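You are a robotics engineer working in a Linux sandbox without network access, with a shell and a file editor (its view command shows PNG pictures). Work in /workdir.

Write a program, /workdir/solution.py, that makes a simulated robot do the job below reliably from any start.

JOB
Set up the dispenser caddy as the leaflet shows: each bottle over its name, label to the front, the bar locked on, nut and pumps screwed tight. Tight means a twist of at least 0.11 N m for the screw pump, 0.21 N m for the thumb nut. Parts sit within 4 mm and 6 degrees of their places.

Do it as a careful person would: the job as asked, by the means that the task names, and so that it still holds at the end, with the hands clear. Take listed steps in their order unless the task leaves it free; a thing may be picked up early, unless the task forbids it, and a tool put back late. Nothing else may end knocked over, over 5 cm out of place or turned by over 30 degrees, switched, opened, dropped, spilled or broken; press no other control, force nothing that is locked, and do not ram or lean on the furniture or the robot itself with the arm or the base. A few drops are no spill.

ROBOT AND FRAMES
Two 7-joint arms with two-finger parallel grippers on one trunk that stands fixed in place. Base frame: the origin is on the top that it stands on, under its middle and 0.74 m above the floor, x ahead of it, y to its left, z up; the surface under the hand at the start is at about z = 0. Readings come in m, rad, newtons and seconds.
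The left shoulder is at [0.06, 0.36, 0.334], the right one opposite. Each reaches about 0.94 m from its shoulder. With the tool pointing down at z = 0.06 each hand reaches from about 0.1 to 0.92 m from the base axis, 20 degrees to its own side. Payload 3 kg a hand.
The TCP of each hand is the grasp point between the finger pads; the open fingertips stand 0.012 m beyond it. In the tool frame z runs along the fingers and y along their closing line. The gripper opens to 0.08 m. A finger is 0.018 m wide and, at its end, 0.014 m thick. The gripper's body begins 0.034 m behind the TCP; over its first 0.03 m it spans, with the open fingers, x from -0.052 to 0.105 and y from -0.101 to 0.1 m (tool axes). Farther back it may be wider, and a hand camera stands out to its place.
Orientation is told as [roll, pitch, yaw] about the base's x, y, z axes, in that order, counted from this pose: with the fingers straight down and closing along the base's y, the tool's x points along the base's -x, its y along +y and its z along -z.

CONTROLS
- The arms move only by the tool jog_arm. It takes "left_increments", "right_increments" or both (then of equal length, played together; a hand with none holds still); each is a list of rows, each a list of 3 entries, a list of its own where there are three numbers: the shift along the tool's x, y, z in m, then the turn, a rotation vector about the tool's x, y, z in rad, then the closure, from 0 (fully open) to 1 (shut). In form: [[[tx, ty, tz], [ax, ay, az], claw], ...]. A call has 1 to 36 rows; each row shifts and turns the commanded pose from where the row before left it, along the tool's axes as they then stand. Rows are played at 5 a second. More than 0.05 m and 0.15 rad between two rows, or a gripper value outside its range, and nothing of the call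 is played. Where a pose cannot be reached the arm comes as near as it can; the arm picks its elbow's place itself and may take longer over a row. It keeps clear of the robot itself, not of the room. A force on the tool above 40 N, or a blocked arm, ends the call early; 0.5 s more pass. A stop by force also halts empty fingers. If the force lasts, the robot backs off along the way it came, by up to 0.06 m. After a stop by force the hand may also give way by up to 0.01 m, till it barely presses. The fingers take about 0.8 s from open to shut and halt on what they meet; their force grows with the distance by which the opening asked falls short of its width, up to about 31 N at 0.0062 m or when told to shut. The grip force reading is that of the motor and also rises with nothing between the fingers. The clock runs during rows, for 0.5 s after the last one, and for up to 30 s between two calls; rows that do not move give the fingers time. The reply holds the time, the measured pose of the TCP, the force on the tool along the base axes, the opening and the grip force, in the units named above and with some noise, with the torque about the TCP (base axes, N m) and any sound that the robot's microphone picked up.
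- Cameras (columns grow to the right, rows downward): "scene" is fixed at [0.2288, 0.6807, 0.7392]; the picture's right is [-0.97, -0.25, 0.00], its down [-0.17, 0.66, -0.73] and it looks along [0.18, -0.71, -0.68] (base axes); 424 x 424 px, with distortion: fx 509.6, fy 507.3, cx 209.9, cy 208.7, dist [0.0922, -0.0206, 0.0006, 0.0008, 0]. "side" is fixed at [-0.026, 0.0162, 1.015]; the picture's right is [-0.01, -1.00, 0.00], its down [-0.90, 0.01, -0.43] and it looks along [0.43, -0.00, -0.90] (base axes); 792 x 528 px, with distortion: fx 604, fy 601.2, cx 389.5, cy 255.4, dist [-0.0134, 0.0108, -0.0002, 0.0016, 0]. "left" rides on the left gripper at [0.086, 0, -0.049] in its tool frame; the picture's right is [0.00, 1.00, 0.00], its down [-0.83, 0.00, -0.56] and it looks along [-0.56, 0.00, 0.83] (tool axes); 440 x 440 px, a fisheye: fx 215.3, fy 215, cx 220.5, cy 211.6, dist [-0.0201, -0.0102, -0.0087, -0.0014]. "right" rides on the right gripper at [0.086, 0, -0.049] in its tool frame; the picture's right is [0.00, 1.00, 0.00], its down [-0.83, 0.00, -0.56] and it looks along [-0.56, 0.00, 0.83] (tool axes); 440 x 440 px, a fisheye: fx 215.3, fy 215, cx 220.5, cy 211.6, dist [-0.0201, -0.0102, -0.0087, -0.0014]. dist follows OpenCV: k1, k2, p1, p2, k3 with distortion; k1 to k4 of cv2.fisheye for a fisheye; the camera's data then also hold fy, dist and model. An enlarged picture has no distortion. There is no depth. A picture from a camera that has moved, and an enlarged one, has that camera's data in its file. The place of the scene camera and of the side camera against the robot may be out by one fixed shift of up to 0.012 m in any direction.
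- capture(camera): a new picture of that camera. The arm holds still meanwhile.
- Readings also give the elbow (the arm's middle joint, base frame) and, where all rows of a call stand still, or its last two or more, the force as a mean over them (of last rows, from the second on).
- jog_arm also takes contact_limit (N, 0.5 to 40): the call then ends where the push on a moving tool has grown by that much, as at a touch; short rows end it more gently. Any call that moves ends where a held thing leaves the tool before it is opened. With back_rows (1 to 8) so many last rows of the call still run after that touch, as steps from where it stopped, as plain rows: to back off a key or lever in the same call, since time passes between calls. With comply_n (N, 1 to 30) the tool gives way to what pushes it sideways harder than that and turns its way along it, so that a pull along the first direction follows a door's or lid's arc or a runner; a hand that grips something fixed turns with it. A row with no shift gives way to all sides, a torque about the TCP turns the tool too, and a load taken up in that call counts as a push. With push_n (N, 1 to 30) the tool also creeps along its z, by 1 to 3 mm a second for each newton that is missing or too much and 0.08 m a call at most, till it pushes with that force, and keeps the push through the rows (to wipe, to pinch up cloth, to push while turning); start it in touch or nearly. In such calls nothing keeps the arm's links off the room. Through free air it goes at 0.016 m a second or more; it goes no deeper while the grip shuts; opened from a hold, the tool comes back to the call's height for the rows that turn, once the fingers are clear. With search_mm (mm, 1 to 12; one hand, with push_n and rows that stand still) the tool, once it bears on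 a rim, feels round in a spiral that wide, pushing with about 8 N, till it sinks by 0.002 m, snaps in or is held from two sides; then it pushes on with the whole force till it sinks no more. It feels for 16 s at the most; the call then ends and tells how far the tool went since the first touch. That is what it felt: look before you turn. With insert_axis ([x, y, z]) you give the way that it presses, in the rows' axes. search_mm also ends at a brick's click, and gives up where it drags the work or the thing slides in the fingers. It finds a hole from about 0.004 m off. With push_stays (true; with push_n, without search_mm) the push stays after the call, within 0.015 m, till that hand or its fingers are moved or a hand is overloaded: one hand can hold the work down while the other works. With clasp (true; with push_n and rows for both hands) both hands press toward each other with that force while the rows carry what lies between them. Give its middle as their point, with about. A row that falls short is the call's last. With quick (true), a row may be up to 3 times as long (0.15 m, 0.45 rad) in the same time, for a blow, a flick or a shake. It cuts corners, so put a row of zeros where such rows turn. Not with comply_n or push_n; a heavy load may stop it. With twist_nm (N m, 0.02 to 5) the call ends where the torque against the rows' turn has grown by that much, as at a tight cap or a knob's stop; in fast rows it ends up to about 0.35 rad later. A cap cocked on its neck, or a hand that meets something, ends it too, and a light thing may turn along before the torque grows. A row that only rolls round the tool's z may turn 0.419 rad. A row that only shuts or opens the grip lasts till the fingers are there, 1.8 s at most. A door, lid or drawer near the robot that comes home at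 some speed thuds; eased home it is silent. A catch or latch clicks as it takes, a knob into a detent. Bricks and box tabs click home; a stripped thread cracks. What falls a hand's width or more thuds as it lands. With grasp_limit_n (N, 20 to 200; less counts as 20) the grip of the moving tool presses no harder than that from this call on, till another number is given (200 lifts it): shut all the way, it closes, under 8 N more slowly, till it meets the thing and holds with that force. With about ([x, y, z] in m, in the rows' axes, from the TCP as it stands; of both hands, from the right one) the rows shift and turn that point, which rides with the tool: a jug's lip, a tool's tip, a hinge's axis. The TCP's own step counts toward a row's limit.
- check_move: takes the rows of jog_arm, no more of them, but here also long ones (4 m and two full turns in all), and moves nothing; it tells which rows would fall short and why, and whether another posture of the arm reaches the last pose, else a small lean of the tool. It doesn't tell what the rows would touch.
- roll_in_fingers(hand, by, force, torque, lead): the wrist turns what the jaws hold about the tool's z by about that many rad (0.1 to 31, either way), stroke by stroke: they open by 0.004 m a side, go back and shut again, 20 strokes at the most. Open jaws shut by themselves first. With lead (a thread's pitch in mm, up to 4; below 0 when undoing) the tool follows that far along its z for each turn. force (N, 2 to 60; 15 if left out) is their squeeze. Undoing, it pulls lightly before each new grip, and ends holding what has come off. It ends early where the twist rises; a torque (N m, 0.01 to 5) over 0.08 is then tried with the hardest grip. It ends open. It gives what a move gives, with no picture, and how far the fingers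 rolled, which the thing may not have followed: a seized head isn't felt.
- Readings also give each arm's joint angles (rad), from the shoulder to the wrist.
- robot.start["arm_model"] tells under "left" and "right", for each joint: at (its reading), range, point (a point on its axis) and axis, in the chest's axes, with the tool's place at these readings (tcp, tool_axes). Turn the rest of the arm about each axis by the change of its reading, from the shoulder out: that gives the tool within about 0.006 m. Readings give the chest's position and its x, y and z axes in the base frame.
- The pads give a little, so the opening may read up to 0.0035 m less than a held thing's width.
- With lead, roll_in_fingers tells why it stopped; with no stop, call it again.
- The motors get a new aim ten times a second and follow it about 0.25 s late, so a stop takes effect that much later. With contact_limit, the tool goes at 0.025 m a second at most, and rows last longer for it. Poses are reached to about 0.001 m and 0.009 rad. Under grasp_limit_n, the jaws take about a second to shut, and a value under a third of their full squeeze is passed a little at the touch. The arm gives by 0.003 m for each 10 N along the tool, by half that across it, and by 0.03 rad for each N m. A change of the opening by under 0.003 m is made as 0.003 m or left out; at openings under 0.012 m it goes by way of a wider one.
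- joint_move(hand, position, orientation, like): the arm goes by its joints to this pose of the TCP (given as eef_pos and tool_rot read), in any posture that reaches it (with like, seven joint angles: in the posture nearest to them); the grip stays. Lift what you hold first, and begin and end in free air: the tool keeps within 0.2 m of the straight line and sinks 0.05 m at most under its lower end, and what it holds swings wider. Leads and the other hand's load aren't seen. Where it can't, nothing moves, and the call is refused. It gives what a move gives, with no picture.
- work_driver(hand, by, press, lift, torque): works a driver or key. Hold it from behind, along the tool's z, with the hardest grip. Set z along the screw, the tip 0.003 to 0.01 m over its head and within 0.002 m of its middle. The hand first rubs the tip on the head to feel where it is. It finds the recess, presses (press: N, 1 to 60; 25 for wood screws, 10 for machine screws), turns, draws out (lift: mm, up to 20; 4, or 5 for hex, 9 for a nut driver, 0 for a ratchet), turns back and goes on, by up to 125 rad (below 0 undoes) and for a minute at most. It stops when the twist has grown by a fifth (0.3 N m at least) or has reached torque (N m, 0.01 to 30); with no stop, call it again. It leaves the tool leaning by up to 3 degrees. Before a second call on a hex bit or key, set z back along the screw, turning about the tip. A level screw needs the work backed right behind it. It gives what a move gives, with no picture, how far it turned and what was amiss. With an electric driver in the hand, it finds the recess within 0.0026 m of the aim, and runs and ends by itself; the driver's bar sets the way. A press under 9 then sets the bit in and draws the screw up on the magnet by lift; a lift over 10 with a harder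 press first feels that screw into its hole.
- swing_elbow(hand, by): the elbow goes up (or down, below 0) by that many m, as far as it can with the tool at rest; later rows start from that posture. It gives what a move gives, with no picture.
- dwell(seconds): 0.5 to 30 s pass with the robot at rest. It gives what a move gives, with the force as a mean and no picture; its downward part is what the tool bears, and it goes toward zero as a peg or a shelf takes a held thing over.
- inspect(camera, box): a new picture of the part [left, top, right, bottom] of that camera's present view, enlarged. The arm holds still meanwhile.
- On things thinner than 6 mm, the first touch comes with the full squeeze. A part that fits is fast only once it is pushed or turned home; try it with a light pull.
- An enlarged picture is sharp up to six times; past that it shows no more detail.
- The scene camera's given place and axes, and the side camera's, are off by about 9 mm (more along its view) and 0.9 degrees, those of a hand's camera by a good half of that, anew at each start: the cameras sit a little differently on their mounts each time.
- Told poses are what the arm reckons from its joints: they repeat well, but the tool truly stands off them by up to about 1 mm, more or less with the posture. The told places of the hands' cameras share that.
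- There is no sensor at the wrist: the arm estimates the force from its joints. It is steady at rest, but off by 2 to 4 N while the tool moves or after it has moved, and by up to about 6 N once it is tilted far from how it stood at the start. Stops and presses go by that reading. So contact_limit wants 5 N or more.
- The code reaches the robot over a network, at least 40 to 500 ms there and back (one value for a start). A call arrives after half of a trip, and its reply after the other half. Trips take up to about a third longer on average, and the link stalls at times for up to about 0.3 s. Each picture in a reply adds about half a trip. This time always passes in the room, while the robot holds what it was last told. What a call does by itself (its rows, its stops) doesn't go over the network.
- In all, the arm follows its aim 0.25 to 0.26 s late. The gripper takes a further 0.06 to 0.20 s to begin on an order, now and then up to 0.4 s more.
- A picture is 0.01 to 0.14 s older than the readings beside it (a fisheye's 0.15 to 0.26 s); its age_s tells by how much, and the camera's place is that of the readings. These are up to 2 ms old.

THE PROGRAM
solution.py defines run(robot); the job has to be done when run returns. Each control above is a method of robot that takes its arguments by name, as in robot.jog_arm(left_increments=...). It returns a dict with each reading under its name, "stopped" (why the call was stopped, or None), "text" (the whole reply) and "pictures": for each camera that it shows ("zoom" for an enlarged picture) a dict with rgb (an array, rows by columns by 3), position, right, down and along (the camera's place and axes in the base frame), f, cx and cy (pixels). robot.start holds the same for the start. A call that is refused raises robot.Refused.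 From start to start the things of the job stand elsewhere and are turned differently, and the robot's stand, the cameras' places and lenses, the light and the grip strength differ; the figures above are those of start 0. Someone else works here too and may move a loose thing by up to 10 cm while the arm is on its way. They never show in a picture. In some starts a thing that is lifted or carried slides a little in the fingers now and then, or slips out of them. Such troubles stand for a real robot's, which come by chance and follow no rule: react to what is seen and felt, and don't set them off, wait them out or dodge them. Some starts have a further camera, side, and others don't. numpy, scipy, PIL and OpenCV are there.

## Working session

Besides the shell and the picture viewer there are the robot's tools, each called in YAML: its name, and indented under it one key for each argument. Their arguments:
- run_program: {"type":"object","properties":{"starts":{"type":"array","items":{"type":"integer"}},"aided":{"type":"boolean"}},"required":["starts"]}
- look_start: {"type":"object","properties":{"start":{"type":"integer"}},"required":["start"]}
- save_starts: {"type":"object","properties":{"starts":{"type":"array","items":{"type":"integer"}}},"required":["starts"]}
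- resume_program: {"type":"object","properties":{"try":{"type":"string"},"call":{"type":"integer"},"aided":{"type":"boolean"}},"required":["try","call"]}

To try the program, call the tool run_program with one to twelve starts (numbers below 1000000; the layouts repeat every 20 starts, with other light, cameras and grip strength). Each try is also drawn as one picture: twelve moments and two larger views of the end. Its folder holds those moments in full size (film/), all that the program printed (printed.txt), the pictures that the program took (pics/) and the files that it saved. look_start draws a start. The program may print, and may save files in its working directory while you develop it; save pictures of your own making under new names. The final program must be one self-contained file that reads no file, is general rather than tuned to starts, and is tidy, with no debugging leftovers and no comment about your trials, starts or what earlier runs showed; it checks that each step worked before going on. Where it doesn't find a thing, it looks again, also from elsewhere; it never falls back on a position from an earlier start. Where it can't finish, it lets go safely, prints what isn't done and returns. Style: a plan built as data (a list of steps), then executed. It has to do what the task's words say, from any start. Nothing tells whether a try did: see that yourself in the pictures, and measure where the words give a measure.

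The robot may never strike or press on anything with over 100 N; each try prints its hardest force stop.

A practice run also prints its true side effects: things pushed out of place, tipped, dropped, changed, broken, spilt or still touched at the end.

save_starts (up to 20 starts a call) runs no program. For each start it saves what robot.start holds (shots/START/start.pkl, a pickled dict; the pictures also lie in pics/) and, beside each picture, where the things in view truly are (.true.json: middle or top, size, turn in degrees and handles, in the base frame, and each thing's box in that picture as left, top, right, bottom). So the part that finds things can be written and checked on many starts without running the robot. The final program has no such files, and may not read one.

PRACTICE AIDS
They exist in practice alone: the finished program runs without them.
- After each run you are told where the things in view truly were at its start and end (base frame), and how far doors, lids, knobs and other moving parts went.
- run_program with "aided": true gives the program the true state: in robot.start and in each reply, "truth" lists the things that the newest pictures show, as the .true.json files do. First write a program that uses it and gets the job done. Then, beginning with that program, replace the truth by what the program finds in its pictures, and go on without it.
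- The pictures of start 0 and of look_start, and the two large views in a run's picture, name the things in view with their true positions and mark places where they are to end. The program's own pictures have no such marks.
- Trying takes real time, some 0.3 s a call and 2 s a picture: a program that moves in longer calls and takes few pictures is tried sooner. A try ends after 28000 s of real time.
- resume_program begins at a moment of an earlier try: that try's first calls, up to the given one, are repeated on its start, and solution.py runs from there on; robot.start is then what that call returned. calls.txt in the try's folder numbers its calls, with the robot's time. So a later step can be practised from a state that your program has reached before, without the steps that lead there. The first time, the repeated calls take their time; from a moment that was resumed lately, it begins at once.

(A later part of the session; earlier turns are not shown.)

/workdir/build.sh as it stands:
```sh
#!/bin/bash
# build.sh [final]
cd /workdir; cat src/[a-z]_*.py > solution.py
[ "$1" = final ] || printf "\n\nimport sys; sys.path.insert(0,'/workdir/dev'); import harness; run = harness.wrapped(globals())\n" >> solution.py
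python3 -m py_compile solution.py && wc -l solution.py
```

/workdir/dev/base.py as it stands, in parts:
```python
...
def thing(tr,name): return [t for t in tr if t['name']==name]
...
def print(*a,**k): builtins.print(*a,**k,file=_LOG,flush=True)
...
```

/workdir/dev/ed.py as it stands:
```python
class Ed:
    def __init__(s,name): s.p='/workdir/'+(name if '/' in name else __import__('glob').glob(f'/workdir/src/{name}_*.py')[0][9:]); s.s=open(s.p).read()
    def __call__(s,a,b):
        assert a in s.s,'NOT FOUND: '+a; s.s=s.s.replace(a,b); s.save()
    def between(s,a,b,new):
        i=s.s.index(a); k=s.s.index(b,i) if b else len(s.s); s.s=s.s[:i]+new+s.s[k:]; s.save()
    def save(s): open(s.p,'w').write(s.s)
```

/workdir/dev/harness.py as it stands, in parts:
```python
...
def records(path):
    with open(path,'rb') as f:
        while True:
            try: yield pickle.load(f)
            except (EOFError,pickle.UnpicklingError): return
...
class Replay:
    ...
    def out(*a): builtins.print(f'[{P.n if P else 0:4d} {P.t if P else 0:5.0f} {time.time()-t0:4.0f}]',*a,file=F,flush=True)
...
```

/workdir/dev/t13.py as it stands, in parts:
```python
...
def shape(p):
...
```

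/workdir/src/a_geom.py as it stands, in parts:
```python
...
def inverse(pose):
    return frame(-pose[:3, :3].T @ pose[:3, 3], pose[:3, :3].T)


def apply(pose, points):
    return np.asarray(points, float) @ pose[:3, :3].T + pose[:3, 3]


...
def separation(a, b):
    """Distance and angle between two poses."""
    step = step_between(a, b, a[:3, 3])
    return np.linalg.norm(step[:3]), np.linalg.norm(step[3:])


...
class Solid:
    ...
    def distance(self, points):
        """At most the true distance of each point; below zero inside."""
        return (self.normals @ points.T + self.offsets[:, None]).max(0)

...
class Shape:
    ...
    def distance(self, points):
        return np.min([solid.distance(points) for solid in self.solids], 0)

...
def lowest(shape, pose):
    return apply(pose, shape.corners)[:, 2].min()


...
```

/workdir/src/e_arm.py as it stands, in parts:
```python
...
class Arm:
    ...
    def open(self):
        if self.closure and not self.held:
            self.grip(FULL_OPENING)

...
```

View /workdir/dev/v/a.png

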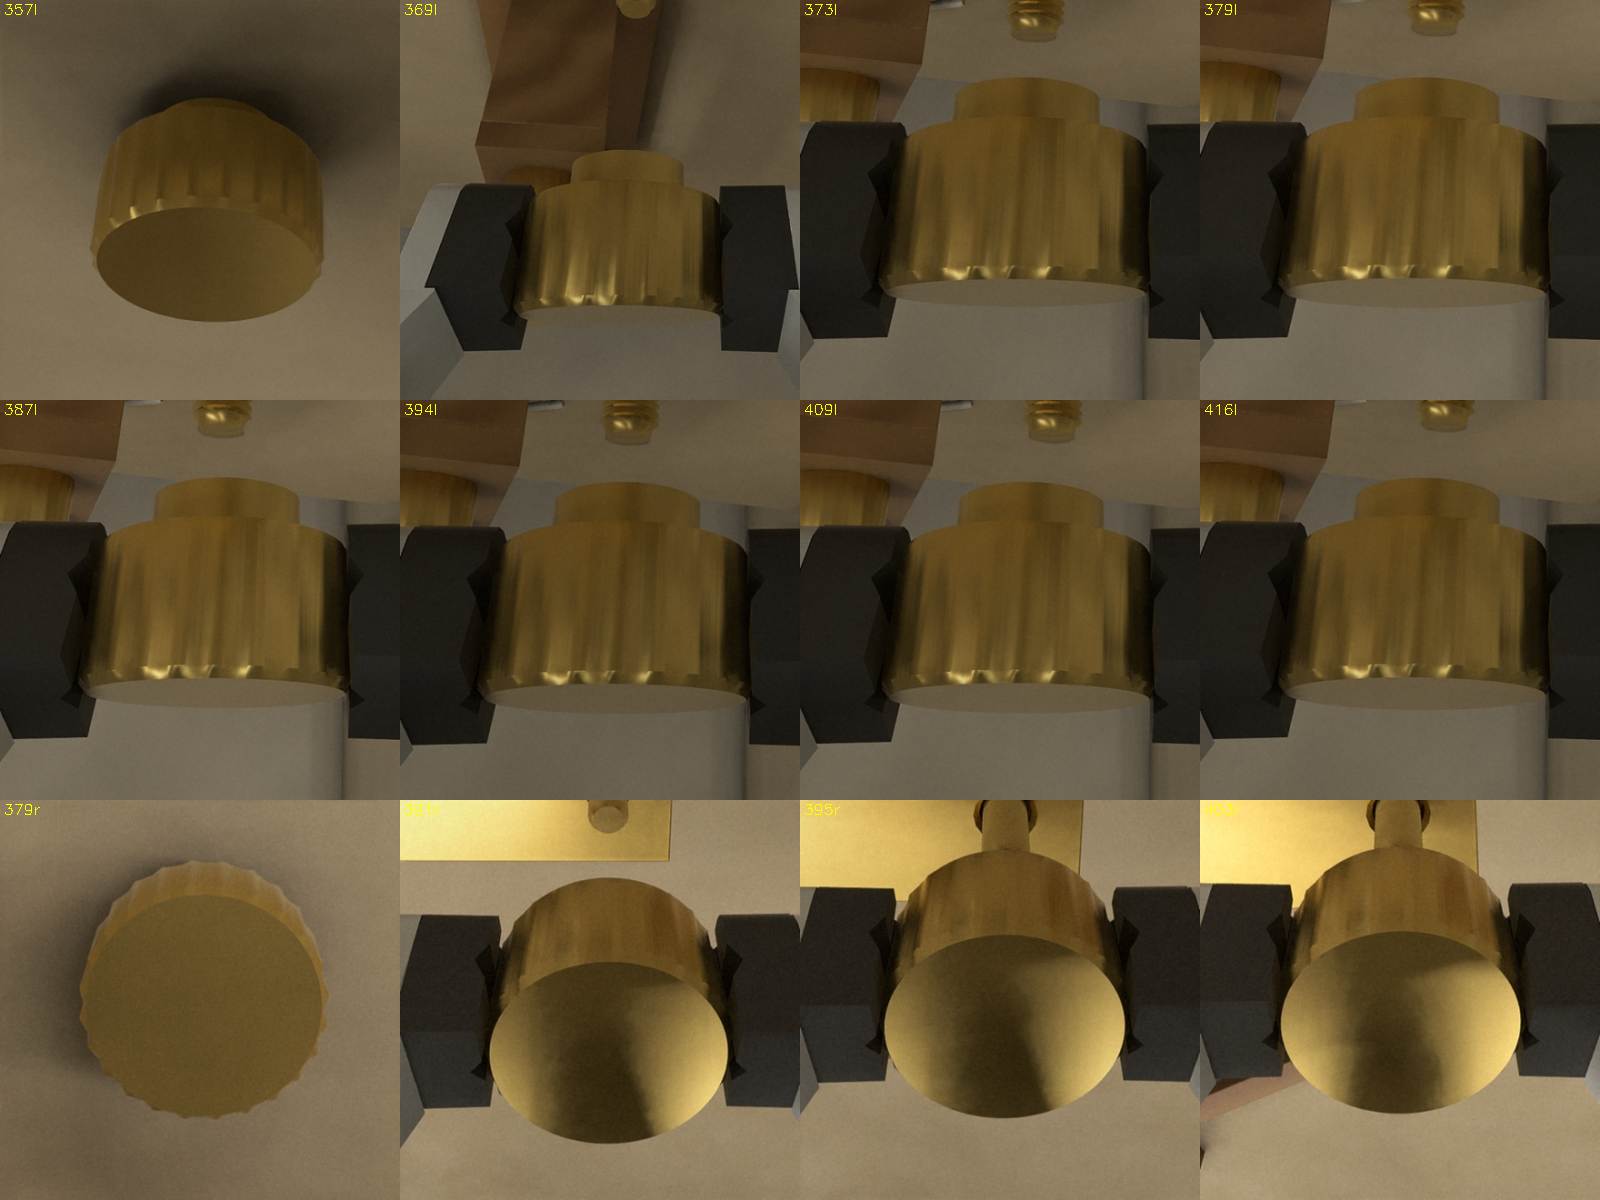

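```bash
cd /workdir/dev && cat > /tmp/e1.py <<'EOF'
from ed import Ed
d=Ed('d')
d("""        if (free.outline > best.outline + 0.08 and lowest(item.shape, free.pose) > -0.002
                and np.dot(separation(free.pose, best.pose), (1, 0.03)) > 0.003):
""","""        if (free.outline > best.outline + 0.08 and lowest(item.shape, free.pose) > -0.002
                and np.dot(separation(free.pose, best.pose), (1, 0.03)) > 0.003
                and scene.props_up(apply(free.pose, item.shape.skin))):
""")
d("""    def find_sides(self, views):""","""    def props_up(self, points):
        return any(thing.shape.distance(apply(inverse(thing.pose), points)).min() < 0.004 for thing in self.things)

    def find_sides(self, views):""")
EOF
PYTHONPATH=. python3 /tmp/e1.py; cd ..; ./build.sh
```

```text
2026 solution.py
```

run_program:
  starts: [0,7,17,19,1,4]
  aided: true

```text
start 0: the program ran to its end; ended at 1893 s after 1025 calls; force stops 0; side effects: none; picture: runs/030_start0/film.png
truly, at the start (base frame, m): dispenser caddy middle [0.432, 0.071, 0.059], turned -83.0 degrees; shampoo bottle middle [0.422, 0.335, 0.056], turned 16.0 degrees; conditioner bottle middle [0.237, 0.285, 0.056], turned -98.0 degrees; body wash bottle middle [0.419, 0.258, 0.056], turned -114.0 degrees; locking bar middle [0.302, 0.086, 0.015], turned -88.0 degrees; screw pump middle [0.405, -0.15, 0.021], turned 19.0 degrees; screw pump middle [0.428, -0.246, 0.076], turned -84.0 degrees; screw pump middle [0.457, -0.35, 0.011], turned 69.0 degrees; thumb nut middle [0.253, -0.116, 0.011], turned -94.0 degrees; leaflet middle [0.617, 0.033, 0.133], turned -91.0 degrees; pump stand middle [0.437, -0.245, 0.047], turned -84.0 degrees; bar rest middle [0.303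, 0.081, 0.006], turned -88.0 degrees
truly, at the end (base frame, m): dispenser caddy middle [0.434, 0.073, 0.059], turned -84.0 degrees; shampoo bottle middle [0.424, 0.169, 0.064], turned -86.0 degrees; conditioner bottle middle [0.431, 0.099, 0.064], turned -85.0 degrees; body wash bottle middle [0.438, 0.029, 0.064], turned -85.0 degrees; locking bar middle [0.435, 0.07, 0.101], turned -84.0 degrees; screw pump middle [0.405, -0.15, 0.021], turned 19.0 degrees; screw pump middle [0.415, 0.168, 0.09], turned -84.0 degrees; screw pump middle [0.457, -0.35, 0.011], turned 69.0 degrees; thumb nut middle [0.445, -0.038, 0.115], turned -27.0 degrees
778 trouble: there is no way to take the pump and put it down
807 trouble: there is no way to take the pump and put it down
834 trouble: there is no way to take the pump and put it down
861 trouble: there is no way to take the pump and put it down
888 trouble: there is no way to take the pump and put it down
915 trouble: there is no way to take the pump and put it down
942 trouble: there is no way to take the pump and put it down
969 trouble: there is no way to take the pump and put it down
996 trouble: there is no way to take the pump and put it down
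1023 trouble: there is no way to take the pump and put it down
1025 NOT DONE: screw a pump tight on the conditioner
1025 NOT DONE: screw a pump tight on the body wash
1025 NOT DONE: check the finished caddy

start 7: the program ran to its end; ended at 1672 s after 1092 calls; force stops 0; side effects: none; picture: runs/030_start7/film.png
truly, at the start (base frame, m): dispenser caddy middle [0.34, -0.054, 0.059], turned -82.0 degrees; shampoo bottle middle [0.271, 0.279, 0.056], turned -65.0 degrees; conditioner bottle middle [0.122, 0.123, 0.056], turned -106.0 degrees; body wash bottle middle [0.215, 0.12, 0.056], turned 3.0 degrees; locking bar middle [0.133, -0.106, 0.015], turned -118.0 degrees; screw pump middle [0.256, -0.292, 0.076], turned -98.0 degrees; screw pump middle [0.256, -0.357, 0.076], turned -90.0 degrees; screw pump middle [0.24, -0.51, 0.011], turned -125.0 degrees; thumb nut middle [0.241, -0.218, 0.011], turned -72.0 degrees; leaflet middle [0.529, -0.035, 0.133], turned -94.0 degrees; pump stand middle [0.265, -0.357, 0.047], turned -90.0 degrees
truly, at the end (base frame, m): dispenser caddy middle [0.342, -0.052, 0.059], turned -84.0 degrees; shampoo bottle middle [0.331, 0.043, 0.064], turned -86.0 degrees; conditioner bottle middle [0.339, -0.026, 0.064], turned -86.0 degrees; body wash bottle middle [0.347, -0.096, 0.064], turned -86.0 degrees; locking bar middle [0.342, -0.054, 0.101], turned -84.0 degrees; screw pump middle [0.322, 0.042, 0.09], turned -83.0 degrees; screw pump middle [0.33, -0.027, 0.09], turned -84.0 degrees; screw pump middle [0.338, -0.097, 0.09], turned -85.0 degrees; thumb nut middle [0.354, -0.163, 0.115], turned -159.0 degrees

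start 17: the program ran to its end; ended at 2465 s after 1641 calls; force stops 2, the hardest at 49 N; side effects: none; picture: runs/030_start17/film.png
truly, at the start (base frame, m): dispenser caddy middle [0.393, 0.112, 0.059], turned -109.0 degrees; shampoo bottle middle [0.226, 0.433, 0.056], turned 112.0 degrees; conditioner bottle middle [0.219, 0.324, 0.056], turned -34.0 degrees; body wash bottle middle [0.38, 0.308, 0.056], turned -57.0 degrees; locking bar middle [0.216, 0.104, 0.015], turned -87.0 degrees; screw pump middle [0.395, -0.114, 0.075], turned 164.0 degrees; screw pump middle [0.367, -0.218, 0.076], turned -99.0 degrees; screw pump middle [0.351, -0.34, 0.011], turned 14.0 degrees; thumb nut middle [0.267, -0.09, 0.011], turned 177.0 degrees; leaflet middle [0.634, 0.07, 0.133], turned -84.0 degrees; pump stand middle [0.376, -0.219, 0.047], turned -99.0 degrees
truly, at the end (base frame, m): dispenser caddy middle [0.438, 0.088, 0.059], turned -176.0 degrees; shampoo bottle middle [0.534, 0.094, 0.064], turned -177.0 degrees; conditioner bottle middle [0.464, 0.089, 0.064], turned -178.0 degrees; body wash bottle middle [0.394, 0.085, 0.064], turned -178.0 degrees; locking bar middle [0.435, 0.086, 0.101], turned -177.0 degrees; screw pump middle [0.463, 0.099, 0.09], turned -176.0 degrees; screw pump middle [0.533, 0.103, 0.09], turned -175.0 degrees; screw pump middle [0.394, 0.094, 0.09], turned -177.0 degrees; thumb nut middle [0.326, 0.08, 0.115], turned 76.0 degrees
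929 trouble: the nut has slipped
1000 trouble: the arm was stopped at the nut
1002 trouble: the nut has slipped

start 19: the program ran to its end; ended at 1596 s after 887 calls; force stops 6, the hardest at 45 N; side effects: none; picture: runs/030_start19/film.png
truly, at the start (base frame, m): dispenser caddy middle [0.35, -0.019, 0.059], turned -111.0 degrees; shampoo bottle middle [0.265, 0.422, 0.056], turned 102.0 degrees; conditioner bottle middle [0.158, 0.201, 0.056], turned -71.0 degrees; body wash bottle middle [0.393, 0.194, 0.056], turned -122.0 degrees; locking bar middle [0.165, -0.014, 0.015], turned -61.0 degrees; screw pump middle [0.327, -0.256, 0.076], turned -83.0 degrees; screw pump middle [0.344, -0.319, 0.076], turned -75.0 degrees; screw pump middle [0.371, -0.416, 0.011], turned 63.0 degrees; thumb nut middle [0.211, -0.263, 0.011], turned -102.0 degrees; leaflet middle [0.572, 0.0, 0.133], turned -90.0 degrees; pump stand middle [0.353, -0.316, 0.047], turned -75.0 degrees
truly, at the end (base frame, m): dispenser caddy middle [0.408, -0.055, 0.059], turned -159.0 degrees; shampoo bottle middle [0.497, -0.021, 0.064], turned -159.0 degrees; conditioner bottle middle [0.432, -0.046, 0.064], turned -160.0 degrees; body wash bottle middle [0.368, -0.071, 0.064], turned -159.0 degrees; locking bar middle [0.405, -0.057, 0.101], turned -160.0 degrees; screw pump middle [0.327, -0.256, 0.076], turned -83.0 degrees; screw pump middle [0.344, -0.319, 0.076], turned -75.0 degrees; screw pump middle [0.371, -0.416, 0.011], turned 63.0 degrees; thumb nut middle [0.303, -0.095, 0.115], turned 129.0 degrees
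636 trouble: the caddy is not where it was
700 trouble: the arm was stopped at the nut
702 trouble: the nut has slipped
757 trouble: the arm was stopped at the nut
758 trouble: the nut has slipped
820 trouble: the arm was stopped at the nut
880 trouble: the arm was stopped at the nut
881 trouble: the nut has slipped
887 NOT DONE: screw the nut tight
887 NOT DONE: screw a pump tight on the shampoo
887 NOT DONE: screw a pump tight on the conditioner
887 NOT DONE: screw a pump tight on the body wash
887 NOT DONE: check the finished caddy

start 1: the program ran to its end; ended at 1730 s after 1144 calls; force stops 0; side effects: none; picture: runs/030_start1/film.png
truly, at the start (base frame, m): dispenser caddy middle [0.357, 0.076, 0.059], turned -84.0 degrees; shampoo bottle middle [0.23, 0.439, 0.056], turned 95.0 degrees; conditioner bottle middle [0.205, 0.284, 0.056], turned -25.0 degrees; body wash bottle middle [0.372, 0.269, 0.056], turned -107.0 degrees; locking bar middle [0.26, 0.023, 0.015], turned -96.0 degrees; screw pump middle [0.434, -0.148, 0.076], turned -122.0 degrees; screw pump middle [0.407, -0.208, 0.076], turned -114.0 degrees; screw pump middle [0.368, -0.369, 0.011], turned -81.0 degrees; thumb nut middle [0.192, -0.057, 0.011], turned -75.0 degrees; leaflet middle [0.612, 0.164, 0.133], turned -82.0 degrees; pump stand middle [0.415, -0.212, 0.047], turned -114.0 degrees
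truly, at the end (base frame, m): dispenser caddy middle [0.358, 0.077, 0.059], turned -85.0 degrees; shampoo bottle middle [0.35, 0.173, 0.064], turned -87.0 degrees; conditioner bottle middle [0.356, 0.103, 0.064], turned -87.0 degrees; body wash bottle middle [0.362, 0.033, 0.064], turned -87.0 degrees; locking bar middle [0.359, 0.074, 0.101], turned -85.0 degrees; screw pump middle [0.341, 0.172, 0.09], turned -88.0 degrees; screw pump middle [0.347, 0.102, 0.09], turned -86.0 degrees; screw pump middle [0.353, 0.032, 0.09], turned -82.0 degrees; thumb nut middle [0.368, -0.034, 0.115], turned 46.0 degrees

start 4: the program ran to its end; ended at 1969 s after 1190 calls; force stops 0; side effects: none; picture: runs/030_start4/film.png
truly, at the start (base frame, m): dispenser caddy middle [0.327, 0.064, 0.059], turned -77.0 degrees; shampoo bottle middle [0.223, 0.414, 0.056], turned -128.0 degrees; conditioner bottle middle [0.262, 0.285, 0.056], turned -91.0 degrees; body wash bottle middle [0.342, 0.247, 0.056], turned -95.0 degrees; locking bar middle [0.18, 0.123, 0.015], turned -85.0 degrees; screw pump middle [0.353, -0.143, 0.076], turned -84.0 degrees; screw pump middle [0.369, -0.206, 0.076], turned -76.0 degrees; screw pump middle [0.41, -0.356, 0.011], turned -95.0 degrees; thumb nut middle [0.225, -0.077, 0.011], turned -9.0 degrees; leaflet middle [0.515, 0.129, 0.133], turned -88.0 degrees; pump stand middle [0.378, -0.204, 0.047], turned -76.0 degrees
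truly, at the end (base frame, m): dispenser caddy middle [0.327, 0.064, 0.059], turned -77.0 degrees; shampoo bottle middle [0.306, 0.158, 0.064], turned -78.0 degrees; conditioner bottle middle [0.321, 0.089, 0.064], turned -78.0 degrees; body wash bottle middle [0.336, 0.022, 0.064], turned -78.0 degrees; locking bar middle [0.327, 0.062, 0.101], turned -77.0 degrees; screw pump middle [0.353, -0.143, 0.076], turned -84.0 degrees; screw pump middle [0.369, -0.206, 0.076], turned -76.0 degrees; screw pump middle [0.41, -0.356, 0.011], turned -95.0 degrees; thumb nut middle [0.351, -0.045, 0.122], turned -164.0 degrees
478 trouble: the shampoo bottle does not stay in its place
660 trouble: the shampoo bottle has slipped
949 trouble: the nut or the caddy is not where it was
989 trouble: the nut or the caddy is not where it was
1036 trouble: the nut cannot be made out
1064 trouble: the nut or the caddy is not where it was
1111 trouble: the nut cannot be made out
1139 trouble: the nut or the caddy is not where it was
1188 trouble: the nut cannot be made out
1190 NOT DONE: screw the nut tight
1190 NOT DONE: screw a pump tight on the shampoo
1190 NOT DONE: screw a pump tight on the conditioner
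1190 NOT DONE: screw a pump tight on the body wash
1190 NOT DONE: check the finished caddy
```

```bash
cd /workdir; for s in 17 19; do echo "== $s"; awk '/TURN nut/{p=1} p{print} /done: screw the nut/{p=0}' runs/030_start$s/log.txt | grep -v "dwell\|joint_move" | sed 's/stops so far: [0-9]* *|\? *//; s/; the commanded pose is now the measured one//' | awk 'length>75 || !/jog_arm/' | cut -c1-200 | head -34; done
```

```text
== 17
[ 802  1078 1181] TURN nut right 3.0 {}
[ 808  1085 1184]  refit caddy s0.5 m0.70 o0.80 d [-0.2  0.4  0. ] [0.  0.  0.1] [393.  112.4   0. ] y-109 t0.0 err[-0.   0.4  1. ] dy0 T0
[ 808  1085 1184]  refit nut s0.4 m0.93 o0.53 d [-0.1 -0.3  1.2] [0. 0. 0.] [356.9   6.1 111.4] y156 t0.0 err[-0.1  0.1 -0.1] dy-28 T0
[ 929  1346 1441]    > jog_arm r [0.3412, 0.0037, 0.1171] [-1.4, -5.7, -0.1] , the hardest at 49 N | stopped in row 22 (right hand): the force on the tool passed its limit at 49 N (the readings are fr
[ 929  1351 1441] ## trouble: the nut has slipped
[ 930  1351 1444]    > jog_arm r [0.3406, 0.0032, 0.1169] [0.5, -2.2, 0.9] , the hardest at 49 N | stopped in row 2 (right hand): CONTACT
[ 931  1352 1447]    > jog_arm r [0.3415, 0.0041, 0.1171] [1.2, -0.9, 0.1] , the hardest at 49 N
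[ 933  1354 1451]    > jog_arm r [0.3424, 0.0043, 0.187] [1.5, -1.2, -0.7] , the hardest at 49 N
[ 934  1358 1451]    > jog_arm r [0.3426, 0.0045, 0.21] [2.5, -1.0, -0.5] , the hardest at 49 N
[ 946  1376 1460]    > jog_arm r [0.3995, -0.38, 0.3602] [2.1, 0.5, -0.2] , the hardest at 49 N
[ 952  1383 1466]  confirm caddy False s-0.5 m0.18 o0.17 [393.  112.4   0. ] y-109 t0.0 err[-66.   53.4   1. ] dy48 T0
[ 952  1383 1477]  locate caddy v4 s0.4 m0.64 o0.76 sc189 [456.3  58.6   0. ] y-157 t0.0 err[-2.7 -0.4  1. ] dy0 T0
[ 952  1383 1480]  locate nut v4 s0.1 m0.90 o0.78 sc2 [353.8  14.8 103. ] y171 t0.0 err[-2.2 -0.2 -1.5] dy72 T0
[ 963  1405 1493]  locate nut v2 s0.2 m0.95 o0.53 sc3 [355.6  14.3 102.9] y-171 t0.0 err[-0.4 -0.7 -1.6] dy90 T0
[ 965  1405 1494] TURN nut right 3.0 {}
[ 966  1405 1494]    > jog_arm r [0.3993, -0.0306, 0.236] [0.6, -1.0, 0.0] , the hardest at 49 N
[ 971  1412 1497]  refit caddy s0.7 m0.79 o0.69 d [ 0.4 -0.4  0. ] [ 0.   0.  -0.2] [459.   57.7   0. ] y-157 t0.0 err[ 0.  -1.3  1. ] dy0 T0
[ 971  1412 1498]  refit nut s0.4 m0.93 o0.61 d [ 0.1  0.3 -0.1] [0. 0. 0.] [356.1  14.1 103.9] y158 t0.0 err[ 0.1 -0.9 -0.6] dy59 T0
[ 972  1412 1499]    > jog_arm r [0.3562, 0.0143, 0.1193] [1.4, 0.6, 1.0] , the hardest at 49 N
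[ 973  1417 1500]    > jog_arm r [0.3561, 0.014, 0.118] [1.2, -0.3, 1.1] , the hardest at 49 N
[ 974  1418 1500]    > jog_arm r [0.3562, 0.0141, 0.1185] [1.1, -0.3, 0.7] , the hardest at 49 N
[ 975  1419 1502]    > jog_arm r [0.3561, 0.0146, 0.1185] [1.1, 2.6, 0.0] , the hardest at 49 N
[ 977  1422 1514]    > jog_arm r [0.3564, 0.0149, 0.1177] [-0.9, 2.6, -0.2] , the hardest at 49 N
[ 978  1427 1516]    > jog_arm r [0.3567, 0.0136, 0.1177] [1.4, -0.4, 0.4] , the hardest at 49 N
[ 980  1429 1519]    > jog_arm r [0.3562, 0.0139, 0.1175] [1.0, 0.3, 0.6] , the hardest at 49 N
[ 981  1434 1519]    > jog_arm r [0.3564, 0.014, 0.1186] [1.2, 0.1, 0.0] , the hardest at 49 N
[ 982  1435 1520]    > jog_arm r [0.3563, 0.0145, 0.1185] [0.5, -0.1, 1.1] , the hardest at 49 N
[ 984  1438 1532]    > jog_arm r [0.3564, 0.0147, 0.1175] [1.0, -0.4, 0.4] , the hardest at 49 N
[ 985  1443 1533]    > jog_arm r [0.3564, 0.0147, 0.1174] [1.7, -0.5, 0.2] , the hardest at 49 N
[ 987  1445 1536]    > jog_arm r [0.3565, 0.0143, 0.118] [1.2, -0.2, 0.6] , the hardest at 49 N
[ 988  1450 1536]    > jog_arm r [0.3563, 0.014, 0.1189] [1.1, -0.2, 0.1] , the hardest at 49 N
[ 989  1451 1537]    > jog_arm r [0.3559, 0.0141, 0.1182] [2.1, -0.4, 0.1] , the hardest at 49 N
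[ 990  1452 1539]    > jog_arm r [0.3559, 0.0146, 0.1182] [2.8, 0.0, 0.1] , the hardest at 49 N
[ 992  1455 1551]    > jog_arm r [0.3556, 0.015, 0.1169] [0.5, 2.5, 0.9] , the hardest at 49 N
== 19
[ 485   792  865] TURN nut left 3.0 {}
[ 491   804  870]  refit caddy s0.5 m0.69 o0.80 d [-0.5  0.4  0. ] [0.  0.  0.2] [349.7 -19.4   0. ] y-112 t0.0 err[-0.3 -0.4  1. ] dy0 T0
[ 491   804  870]  refit nut s0.4 m0.93 o0.53 d [-0.   0.2  0.1] [0. 0. 0.] [ 308.3 -123.3  111.5] y64 t0.0 err[ 0.3 -0.3 -0. ] dy-146 T0
[ 624  1105 1152]    > jog_arm l [0.3097, -0.1208, 0.1186] [0.1, 1.7, 0.5] stopped in row 3 (left hand): the torque grew by the amount asked
[ 630  1113 1160]    > jog_arm l [0.3096, -0.1212, 0.1187] [0.4, 2.8, 2.2] stopped in row 4 (left hand): the torque grew by the amount asked
[ 636  1122 1165]  refit caddy s0.3 m0.66 o0.73 d [ 31.1 -14.3   0. ] [  0.    0.  -16.8] [380.7 -33.7   0. ] y-128 t0.0 err[ 0.7 -0.7  1. ] dy-0 T0
[ 636  1122 1165] ## trouble: the caddy is not where it was
[ 663  1167 1194]  locate nut v2 s0.4 m0.92 o0.65 sc6 [ 311.  -121.3  103.1] y-118 t0.0 err[-0.  -0.3 -1.4] dy69 T0
[ 665  1167 1195] TURN nut right 3.0 {}
[ 671  1180 1200]  refit caddy s0.5 m0.68 o0.80 d [0.1 0.4 0. ] [ 0.   0.  -0.1] [379.7 -33.6   0. ] y-128 t0.0 err[-0.3 -0.6  1. ] dy-0 T0
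[ 671  1180 1200]  refit nut s0.2 m0.91 o0.66 d [ 0.3  0.1 -0.4] [0. 0. 0.] [ 310.7 -121.5  103.6] y62 t0.0 err[-0.3 -0.5 -0.9] dy-111 T0
[ 700  1245 1274]    > jog_arm r [0.3013, -0.1237, 0.1169] [-2.1, -1.0, 1.8] , the hardest at 40 N | stopped in row 19 (right hand): the force on the tool passed its limit at 40 N (the readings are fr
[ 700  1250 1274] ## trouble: the arm was stopped at the nut
[ 701  1250 1281]    > jog_arm r [0.3004, -0.1245, 0.1295] [-3.2, -0.8, -4.4] , the hardest at 40 N | stopped in row 5 (right hand): CONTACT
[ 702  1251 1283]    > jog_arm r [0.3015, -0.1237, 0.169] [-0.7, -0.2, 1.3] , the hardest at 40 N | stopped in row 2 (right hand): the held thing left the tool
[ 702  1253 1283] ## trouble: the nut has slipped
[ 703  1253 1284]    > jog_arm r [0.3013, -0.1237, 0.1378] [-1.3, -0.4, 2.5] , the hardest at 40 N | stopped in row 8 (right hand): the force on the tool passed its limit at 40 N (the readings are fro
[ 704  1255 1286]    > jog_arm r [0.3013, -0.1237, 0.1379] [-1.2, -0.5, 1.8] , the hardest at 40 N
[ 706  1258 1290]    > jog_arm r [0.3022, -0.1239, 0.2082] [-1.6, -0.4, 0.6] , the hardest at 40 N
[ 719  1280 1299]    > jog_arm r [0.4001, -0.38, 0.3598] [-0.7, 0.3, 1.6] , the hardest at 40 N
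[ 725  1289 1307]  locate nut v4 s0.1 m0.93 o0.67 sc2 [ 305.9 -119.2  104.2] y-145 t0.0 err[-2.1  0.8 -0.3] dy74 T0
[ 735  1309 1318]  locate nut v2 s0.4 m0.93 o0.64 sc6 [ 308.4 -120.   104.1] y-152 t0.0 err[ 0.4 -0.  -0.4] dy67 T0
[ 737  1309 1319] TURN nut right 3.0 {}
[ 738  1309 1320]    > jog_arm r [0.2873, -0.025, 0.2368] [-0.3, 0.3, 1.5] , the hardest at 40 N
[ 743  1322 1324]  refit caddy s0.6 m0.77 o0.81 d [0.3 1.  0. ] [0.  0.  0.1] [405.6 -64.5   0. ] y-151 t0.0 err[0.6 0.5 1. ] dy0 T0
[ 743  1322 1324]  refit nut s0.3 m0.93 o0.67 d [ 1.4 -0.2  1. ] [0.  0.  5.3] [ 309.4 -119.7  105. ] y-146 t0.0 err[1.4 0.3 0.5] dy73 T0
[ 744  1322 1326]    > jog_arm r [0.3094, -0.1192, 0.1197] [0.1, 0.5, 1.7] , the hardest at 40 N
[ 745  1328 1327]    > jog_arm r [0.3094, -0.1202, 0.1199] [-0.3, 0.6, 1.1] , the hardest at 40 N
[ 746  1329 1327]    > jog_arm r [0.3094, -0.1203, 0.1187] [-0.2, 1.0, 0.9] , the hardest at 40 N
[ 747  1330 1329]    > jog_arm r [0.3096, -0.1198, 0.1186] [0.0, 0.1, 0.9] , the hardest at 40 N
[ 749  1333 1340]    > jog_arm r [0.3091, -0.1192, 0.1177] [-3.4, 3.3, 0.5] , the hardest at 40 N
[ 750  1338 1342]    > jog_arm r [0.3089, -0.1196, 0.1178] [-1.8, -0.3, 0.7] , the hardest at 40 N
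[ 752  1341 1345]    > jog_arm r [0.3098, -0.1191, 0.1208] [-0.3, 0.1, 0.9] , the hardest at 40 N
[ 753  1346 1345]    > jog_arm r [0.3085, -0.1201, 0.1182] [-1.0, 0.1, 1.5] , the hardest at 40 N
```

```bash
cd /workdir/dev && cat > nutturn.py <<'EOF'
import sys,glob,re
from harness import *
from scipy.spatial.transform import Rotation
for run in sys.argv[1:]:
    L=open(run+'/log.txt').read().split('\n'); a=[int(l[1:5]) for l in L if 'TURN nut' in l]
    if not a: continue
    b=[int(l[1:5]) for l in L if 'done: screw the nut' in l] or [10**9]; out=[]; F=[]
    for i,(n,k,r) in enumerate(records(run+'/calls.pkl')):
        if i>b[0]: break
        if i>=a[0]-3 and r.get('truth'):
            T={t['name']:t for t in r['truth']}
            if 'thumb nut' in T and 'dispenser caddy' in T:
                o=(round((T['thumb nut']['yaw']-T['dispenser caddy']['yaw'])%360),T['thumb nut']['centre'][2],T['dispenser caddy']['yaw'])
                if not out or out[-1]!=o: out.append(o)
        if i>a[0] and n=='dwell': F.append(max(r['left_finger_force'],r['right_finger_force']))
    F=np.array(F); print(run[-11:],out[:1],out[1:][-4:],'diff',(out[0][0]-out[-1][0]+180)%360-180,'F',np.percentile(F[F>8],[10,50,100]) if (F>8).any() else None)
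EOF
python3 nutturn.py ../runs/028_* ../runs/030_*
```

```text
028_start10 [(112, 0.122, 121.0)] [(101, 0.115, 121.0), (99, 0.115, 121.0), (96, 0.115, 121.0), (97, 0.115, 120.0)] diff 15 F [16.77 17.45 18.3 ]
028_start13 [(144, 0.122, -120.0)] [(254, 0.115, -119.0), (134, 0.115, -120.0), (135, 0.115, -120.0), (132, 0.115, -120.0)] diff 12 F [19.4 19.4 19.4]
028_start18 [(120, 0.122, -105.0)] [(112, 0.115, -107.0), (112, 0.116, -107.0), (113, 0.115, -109.0), (104, 0.115, -111.0)] diff 16 F [18.38 18.7  19.1 ]
/028_start2 [(189, 0.122, -101.0)] [(131, 0.118, -101.0), (222, 0.115, -102.0), (176, 0.115, -102.0), (175, 0.115, -102.0)] diff 14 F [17.5 17.5 17.5]
/028_start3 [(234, 0.122, -77.0)] [(221, 0.115, -78.0), (219, 0.115, -79.0), (223, 0.115, -79.0), (220, 0.115, -79.0)] diff 14 F [17.44 18.8  20.5 ]
/028_start9 [(310, 0.122, -118.0)] [(321, 0.115, -119.0), (301, 0.115, -119.0), (302, 0.115, -119.0), (298, 0.115, -120.0)] diff 12 F [19.7 19.7 19.7]
/030_start0 [(74, 0.122, -82.0)] [(59, 0.115, -83.0), (58, 0.115, -84.0), (57, 0.115, -83.0), (57, 0.115, -84.0)] diff 17 F [18.14 18.65 31.3 ]
/030_start1 [(152, 0.122, -84.0)] [(132, 0.115, -84.0), (132, 0.115, -85.0), (131, 0.115, -85.0), (130, 0.115, -85.0)] diff 22 F [21.57 21.95 22.2 ]
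030_start17 [(293, 0.122, -109.0)] [(251, 0.115, -175.0), (252, 0.115, -176.0), (251, 0.115, -176.0), (252, 0.115, -176.0)] diff 41 F [19.6  20.15 34.  ]
030_start19 [(322, 0.122, -112.0)] [(288, 0.115, -154.0), (289, 0.115, -155.0), (288, 0.115, -157.0), (288, 0.115, -159.0)] diff 34 F [17.69 18.   30.  ]
/030_start7 [(304, 0.122, -82.0)] [(287, 0.115, -82.0), (286, 0.115, -83.0), (285, 0.115, -83.0), (284, 0.115, -83.0)] diff 20 F [17.94 18.4  31.  ]
```

```bash
cd /workdir && grep -v "dwell\|joint_move" runs/030_start4/log.txt | sed 's/stops so far: [0-9]* *|\? *//; s/; the commanded pose is now the measured one//' | grep -E "PICK|SET|##|locate sham|label" | cut -c1-170 | head -60
```

```text
[  18    26   72]  locate shampoo bottle v4 s0.6 m0.75 o0.74 sc40 [225.6 422.3  -0. ] y49 t0.0 err[ 2.6  8.3 -0. ] dy177 T0
[  91   168  325] ## done: find the things on the table
[ 105   218  353]  locate shampoo bottle v2 s0.8 m0.86 o0.70 sc66 [222.4 415.5  -0. ] y50 t0.0 err[-0.6  1.5 -0. ] dy178 T0
[ 105   218  353]  label True [None, 3.4, 3.1, None, 70.6, None, None, 3.2] [222.4 415.5  -0. ] y-130 t0.0 err[-0.6  1.5 -0. ] dy-2 T0
[ 108   218  356] PICK shampoo bottle left spot[ 0.  0. 85.] z[ 0.71  0.   -0.71] x[-0.71  0.   -0.71] out [ 0.  0. 30.]
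[ 127   258  389] SET shampoo bottle True z 0.2 on ('table', array([0.29, 0.6 , 0.  ]), np.float64(1.0))
[ 143   282  406]  locate shampoo bottle v2 s0.9 m0.91 o0.81 sc105 [288.8 598.5   0.2] y-44 t0.1 err[-0.3  1.5  0.2] dy-1 T0
[ 143   282  407]  label True [None, None, None, 4.0, 3.3, None, 2.3, None] [288.8 598.5   0.2] y-44 t0.1 err[-0.3  1.5  0.2] dy-1 T0
[ 146   282  408] PICK shampoo bottle left spot[ 0.  0. 85.] z[-0.   -0.26 -0.97] x[-0.   -0.97  0.26] out [-0. -0. 30.]
[ 174   334  476] SET shampoo bottle True z 0.0 on caddy
[ 189   355  495]  locate shampoo bottle v2 s0.9 m0.91 o0.79 sc115 [304.8 157.2   8. ] y-78 t0.0 err[-0.2  0.2 -0. ] dy-1 T0
[ 189   355  495]  label True [None, None, None, 13.3, 5.1, 7.2, None, None] [304.8 157.2   8. ] y12 t0.0 err[-0.2  0.2 -0. ] dy89 T0
[ 192   355  497] PICK shampoo bottle left spot[ 0.  0. 85.] z[-0.26  0.   -0.97] x[-0.97  0.    0.26] out [ 0.  0. 30.]
[ 218   405  556] SET shampoo bottle True z 0.1 on caddy
[ 233   424  571]  locate shampoo bottle v2 s0.9 m0.91 o0.71 sc114 [305.5 157.4   8. ] y-79 t0.0 err[ 0.5 -0.6 -0. ] dy88 T0
[ 233   424  571]  label True [None, None, None, 12.2, 5.2, 7.4, None, None] [305.5 157.4   8. ] y11 t0.0 err[ 0.5 -0.6 -0. ] dy178 T0
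[ 239   432  576] PICK shampoo bottle right spot[ 0.  0. 85.] z[-0.26  0.   -0.97] x[ 0.97 -0.   -0.26] out [ 0.  0. 30.]
[ 266   481  621] SET shampoo bottle True z 0.3 on caddy
[ 281   498  634]  locate shampoo bottle v2 s0.8 m0.86 o0.79 sc103 [305.4 158.    8. ] y-77 t0.0 err[ 0.4 -0.  -0. ] dy-180 T0
[ 281   498  634]  label True [None, None, 6.2, 21.3, None, 67.9, None, None] [305.4 158.    8. ] y103 t0.0 err[ 0.4 -0.  -0. ] dy0 T0
[ 284   498  635] PICK shampoo bottle right spot[ 0.  0. 85.] z[ 0.  0. -1.] x[0. 1. 0.] out [ 0.  0. 30.]
[ 348   605  738] SET shampoo bottle True z -0.4 on caddy
[ 363   623  750]  locate shampoo bottle v2 s0.8 m0.86 o0.78 sc103 [305.5 156.6   8. ] y-77 t0.0 err[ 0.5 -0.4 -0. ] dy1 T0
[ 363   623  750]  label True [None, None, 7.0, 21.3, None, 4.6, None, None] [305.5 156.6   8. ] y13 t0.0 err[ 0.5 -0.4 -0. ] dy91 T0
[ 366   623  751] PICK shampoo bottle right spot[ 0.  0. 85.] z[ 0.    0.26 -0.97] x[-0.   -0.97 -0.26] out [ 0.  0. 30.]
[ 430   725  865] SET shampoo bottle True z -0.5 on caddy
[ 446   746  878]  locate shampoo bottle v2 s0.8 m0.87 o0.79 sc106 [304.9 156.5   8. ] y-77 t0.0 err[-0.1 -0.5 -0. ] dy90 T0
[ 446   746  878]  label True [None, None, 6.3, 19.4, None, 5.3, None, None] [304.9 156.5   8. ] y13 t0.0 err[-0.1 -0.5 -0. ] dy180 T0
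[ 451   754  882] PICK shampoo bottle left spot[ 0.  0. 85.] z[-0.26  0.   -0.97] x[-0.97  0.    0.26] out [ 0.  0. 30.]
[ 475   797  924] SET shampoo bottle True z -0.1 on caddy
[ 478   803  928] ## trouble: the shampoo bottle does not stay in its place
[ 508   851  956]  label True [None, None, 3.6, None, 3.6, 3.6, None, 2.5] [261.7 285.1  -0. ] y-94 t0.0 err[-0.3  0.1 -0. ] dy-3 T0
[ 512   858  960] PICK conditioner bottle right spot[ 0.   2.5 94.2] z[-0.   -0.26 -0.97] x[ 0.    0.97 -0.26] out [ 0.  0. 30.]
[ 543   912 1006] SET conditioner bottle True z -0.0 on caddy
[ 558   934 1020]  label True [55.1, None, 9.6, 16.3, None, 4.8, None, None] [321.1  89.2   8. ] y-80 t0.0 err[ 0.1  0.2 -0. ] dy-2 T0
[ 558   934 1020] ## done: stand the conditioner over its name, label to the front
[ 568   946 1030]  label True [2.9, None, None, None, None, 39.1, 3.5, 3.6] [342.3 246.6   0. ] y-95 t0.0 err[ 0.3 -0.4  0. ] dy-0 T0
[ 573   954 1034] PICK body wash bottle left spot[ 1.3  0.  89.8] z[-0.26  0.   -0.97] x[-0.97  0.    0.26] out [ 0.  0. 30.]
[ 616  1023 1098] SET body wash bottle True z 0.1 on caddy
[ 631  1045 1111]  label True [None, 49.8, None, None, 2.9, None, 14.1, None] [336.3  21.2   8. ] y-79 t0.0 err[-0.7 -0.8 -0. ] dy-1 T0
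[ 631  1045 1111] ## done: stand the body wash over its name, label to the front
[ 642  1062 1121]  locate shampoo bottle v2 s0.8 m0.89 o0.74 sc76 [305.6 157.2   8. ] y-79 t0.0 err[-0.4  0.2 -0. ] dy178 T0
[ 642  1062 1121]  label True [None, None, None, None, 59.4, None, None, 3.8] [305.6 157.2   8. ] y101 t0.0 err[-0.4  0.2 -0. ] dy-2 T0
[ 647  1068 1125] PICK shampoo bottle right spot[ 0.   2.5 94.2] z[-0.   -0.26 -0.97] x[-0.   -0.97  0.26] out [ 0.  0. 30.]
[ 660  1090 1137] ## trouble: the shampoo bottle has slipped
[ 683  1125 1159]  locate shampoo bottle v4 s0.8 m0.88 o0.71 sc55 [303.6 156.5   8. ] y-79 t0.0 err[-1.4 -0.5 -0. ] dy179 T0
[ 694  1144 1171]  locate shampoo bottle v2 s0.6 m0.77 o0.71 sc65 [305.3 156.6   8. ] y-74 t0.0 err[ 0.3 -0.4 -0. ] dy-176 T0
[ 694  1144 1171]  label True [None, 4.6, 24.9, None, 62.7, None, None, None] [305.3 156.6   8. ] y106 t0.0 err[ 0.3 -0.4 -0. ] dy4 T0
[ 697  1144 1172] PICK shampoo bottle right spot[-0.  -4.7 93.2] z[ 0.    0.5  -0.87] x[0.   0.87 0.5 ] out [ 0.  0. 30.]
[ 725  1195 1215] SET shampoo bottle True z -0.0 on caddy
[ 742  1218 1228]  locate shampoo bottle v2 s0.6 m0.78 o0.69 sc67 [305.8 158.2   8. ] y-76 t0.0 err[-0.2  0.2 -0. ] dy2 T0
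[ 742  1218 1228]  label True [None, 71.0, 24.9, None, 5.3, None, None, None] [305.8 158.2   8. ] y-76 t0.0 err[-0.2  0.2 -0. ] dy2 T0
[ 742  1218 1228] ## done: stand the shampoo over its name, label to the front
[ 755  1231 1239] PICK bar right spot[ 8.5 -0.  13.2] z[-0.26  0.   -0.97] x[ 0.97 -0.   -0.26] out [ 0.  0. 30.]
[ 781  1277 1271] SET bar True z 2.0 on caddy
[ 796  1297 1284] ## done: lay the bar over the necks and the stud
[ 809  1308 1304] PICK nut right spot[-0.3  4.8 15.8] z[ 0.06 -0.96 -0.26] x[ 0.02 -0.26  0.97] out [ 0.  0. 40.]
[ 835  1366 1342] SET nut True z 1.4 on ('table', array([ 0.47, -0.44,  0.01]), np.float64(0.0))
[ 855  1394 1364] PICK nut right spot[ 0.7  2.4 18.8] z[-0.14 -0.48 -0.87] x[ 0.25  0.83 -0.5 ] out [ 0.  0. 40.]
[ 921  1498 1456] SET nut True z 2.2 on caddy
```

```bash
cd /workdir && grep -v "dwell\|joint_move" runs/030_start4/log.txt | sed 's/stops so far: [0-9]* *|\? *//; s/; the commanded pose is now the measured one//' | grep -E "nut|##|calibr" | cut -c1-170 | head -48
```

```text
[  53   102  158] calibrate 0.97 [ 4.5 -1.2 -2.3] [ 8.   2.9 -2. ] [326.5  63.9  -0. ] y-78 t0.0 err[-0.5 -0.1 -0. ] dy-1 T0
[  91   168  223] calibrate 0.9 [-5.8 -2.8  2.8] [ 3.2 -3.8 -1. ] [326.3  64.2  -0. ] y-78 t0.0 err[-0.7  0.2 -0. ] dy-1 T0
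[  91   168  325]  locate nut v4 s0.8 m0.86 o0.83 sc14 [211.3 -74.    7.3] y71 t53.9 err[-5.7  0.4  2.5] dy80 T0
[  91   168  325] ## done: find the things on the table
[ 478   803  928] ## trouble: the shampoo bottle does not stay in its place
[ 558   934 1020] ## done: stand the conditioner over its name, label to the front
[ 631  1045 1111] ## done: stand the body wash over its name, label to the front
[ 660  1090 1137] ## trouble: the shampoo bottle has slipped
[ 742  1218 1228] ## done: stand the shampoo over its name, label to the front
[ 796  1297 1284] ## done: lay the bar over the necks and the stud
[ 806  1308 1291]  locate nut v2 s0.7 m0.82 o0.52 sc12 [217.  -70.1   7.3] y62 t53.9 err[-0.3  3.2  2.5] dy71 T0
[ 809  1308 1304] PICK nut right spot[-0.3  4.8 15.8] z[ 0.06 -0.96 -0.26] x[ 0.02 -0.26  0.97] out [ 0.  0. 40.]
[ 816  1329 1309]  refit nut s0.8 m0.83 o0.55 d [-2.5 -3.9  0. ] [-1.2  0.5  6.4] [214.5 -74.    7.3] y68 t53.9 err[-2.4  0.3  2.5] dy77 T0
[ 831  1355 1333]  refit nut s0.5 m0.83 o0.59 d [ 0.2 -0.2 -0.7] [0. 0. 0.] [ 470.6 -442.9   39.5] y45 t90.2 err[ 0.1 -0.3  2.5] dy74 T37
[ 835  1366 1342] SET nut True z 1.4 on ('table', array([ 0.47, -0.44,  0.01]), np.float64(0.0))
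[ 852  1394 1361]  locate nut v2 s0.8 m0.85 o0.67 sc14 [ 475.9 -446.3    4.1] y-107 t40.4 err[-0.2  1.1 -0.9] dy-81 T42
[ 855  1394 1364] PICK nut right spot[ 0.7  2.4 18.8] z[-0.14 -0.48 -0.87] x[ 0.25  0.83 -0.5 ] out [ 0.  0. 40.]
[ 862  1410 1369]  refit nut s0.8 m0.87 o0.56 d [ 0.8 -0.7  0. ] [ 0. -0. -0.] [ 476.7 -447.     4.1] y47 t40.4 err[ 0.5  0.4 -0.9] dy73 T42
[ 876  1434 1389]  refit nut s-0.1 m0.91 o0.69 d [0.1 0.1 1.1] [ 0.3  5.2 -0. ] [350.6 -45.6 151.1] y-77 t5.2 err[ 0.5 -0.6  0.6] dy86 T0
[ 880  1439 1395]  refit nut s-0.1 m0.90 o0.61 d [-0.   0.1 -0.1] [-0.  0.  0.] [350.7 -45.  127.7] y-78 t0.3 err[ 0.7 -1.   0.2] dy86 T5
[ 888  1450 1407]  refit nut s-0.1 m0.90 o0.63 d [-0.1 -0.2  0.2] [-0.  0. -0.] [350.8 -44.6 127.3] y-78 t0.3 err[ 0.8 -0.5  0.8] dy86 T5
[ 896  1460 1418]  refit nut s-0.1 m0.92 o0.60 d [-0.1  0.1  0.1] [ 0.  0. -0.] [351.7 -43.3 126.9] y-77 t0.1 err[ 0.7 -0.3  0.4] dy87 T6
[ 903  1470 1428]  refit nut s-0.1 m0.91 o0.64 d [-0.1  0.1  0.2] [ 0.  0. -0.] [350.  -43.1 127.6] y-78 t0.1 err[ 1.  -1.1  0.1] dy86 T6
[ 910  1479 1437]  refit nut s-0.1 m0.91 o0.65 d [-0. -0.  0.] [ 0.  0. -0.] [348.7 -43.6 127.1] y-78 t0.1 err[ 0.7 -0.6  0.6] dy86 T6
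[ 918  1490 1448]  refit nut s-0.1 m0.89 o0.58 d [-0.1 -0.2  0.4] [-0.  0.  0.] [348.9 -45.7 127.8] y-78 t0.2 err[ 0.9 -0.7  0.3] dy86 T8
[ 921  1498 1456] SET nut True z 2.2 on caddy
[ 936  1519 1479]  locate nut v2 s0.2 m0.36 o0.76 sc0 [312.3 176.1  19.5] y111 t105.0 err[ -29.3  224.7 -105.2] dy-85 T0
[ 949  1540 1495]  locate nut v2 s0.3 m0.67 o0.00 sc0 [219.3 -21.7   7.3] y116 t53.9 err[-124.1   26.9 -108.5] dy-80 T0
[ 949  1540 1495] ## trouble: the nut or the caddy is not where it was
[ 965  1569 1513]  locate nut v4 s0.2 m0.96 o0.79 sc3 [349.1 -46.1 111.8] y-52 t0.0 err[-1.9 -1.1  0.3] dy112 T0
[ 976  1588 1530]  locate nut v2 s0.2 m0.39 o0.73 sc0 [313.5 177.6  14.8] y110 t90.0 err[ -27.6  226.1 -107.2] dy-86 T0
[ 989  1610 1546]  locate nut v2 s0.3 m0.67 o0.00 sc0 [236.5  -5.3   0. ] y133 t0.0 err[-114.5   39.7 -111.5] dy-63 T0
[ 989  1610 1546] ## trouble: the nut or the caddy is not where it was
[1005  1639 1564]  locate nut v4 s0.2 m0.96 o0.76 sc3 [349.1 -46.  111.5] y-68 t0.0 err[-1.9 -1.   0. ] dy96 T0
[1016  1658 1581]  locate nut v2 s0.2 m0.39 o0.63 sc0 [313.4 191.5   7.3] y36 t53.9 err[ -32.6  229.6 -108.5] dy-160 T0
[1026  1676 1593]  locate nut v2 s0.1 m0.94 o0.82 sc1 [350.1 -45.3 111.9] y-85 t0.0 err[-0.9 -0.3  0.4] dy79 T0
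[1036  1691 1609]  locate nut v2 s0.2 m0.38 o0.68 sc0 [313.7 175.7  14.8] y115 t90.0 err[ -27.8  225.2 -107.2] dy-81 T0
[1036  1691 1609] ## trouble: the nut cannot be made out
[1064  1739 1642]  locate nut v2 s0.3 m0.64 o0.00 sc0 [234.5 -16.5  21. ] y165 t180.0 err[-116.5   28.5 -111.5] dy-31 T0
[1064  1739 1642] ## trouble: the nut or the caddy is not where it was
[1080  1770 1661]  locate nut v4 s0.2 m0.97 o0.77 sc3 [349.2 -45.7 111.7] y-72 t0.0 err[-1.8 -0.7  0.2] dy92 T0
[1091  1789 1678]  locate nut v2 s0.2 m0.35 o0.70 sc0 [311.1 192.3  14. ] y-135 t75.0 err[ -32.8  230.  -105.2] dy29 T0
[1101  1808 1690]  locate nut v2 s0.1 m0.95 o0.78 sc2 [349.9 -45.8 111.6] y-84 t0.0 err[-1.1 -0.8  0.1] dy80 T0
[1111  1822 1706]  locate nut v2 s0.1 m0.31 o0.68 sc0 [311.8 179.3  19.5] y107 t105.0 err[ -29.5  227.3 -105.2] dy-89 T0
[1111  1822 1706] ## trouble: the nut cannot be made out
[1139  1871 1740]  locate nut v2 s0.2 m0.61 o0.00 sc0 [219.3 -19.    7.3] y104 t53.9 err[-123.5   28.  -108.5] dy-92 T0
[1139  1871 1740] ## trouble: the nut or the caddy is not where it was
[1155  1901 1760]  locate nut v4 s0.2 m0.96 o0.76 sc3 [348.9 -45.9 111.6] y-60 t0.0 err[-2.1 -0.9  0.1] dy104 T0
```

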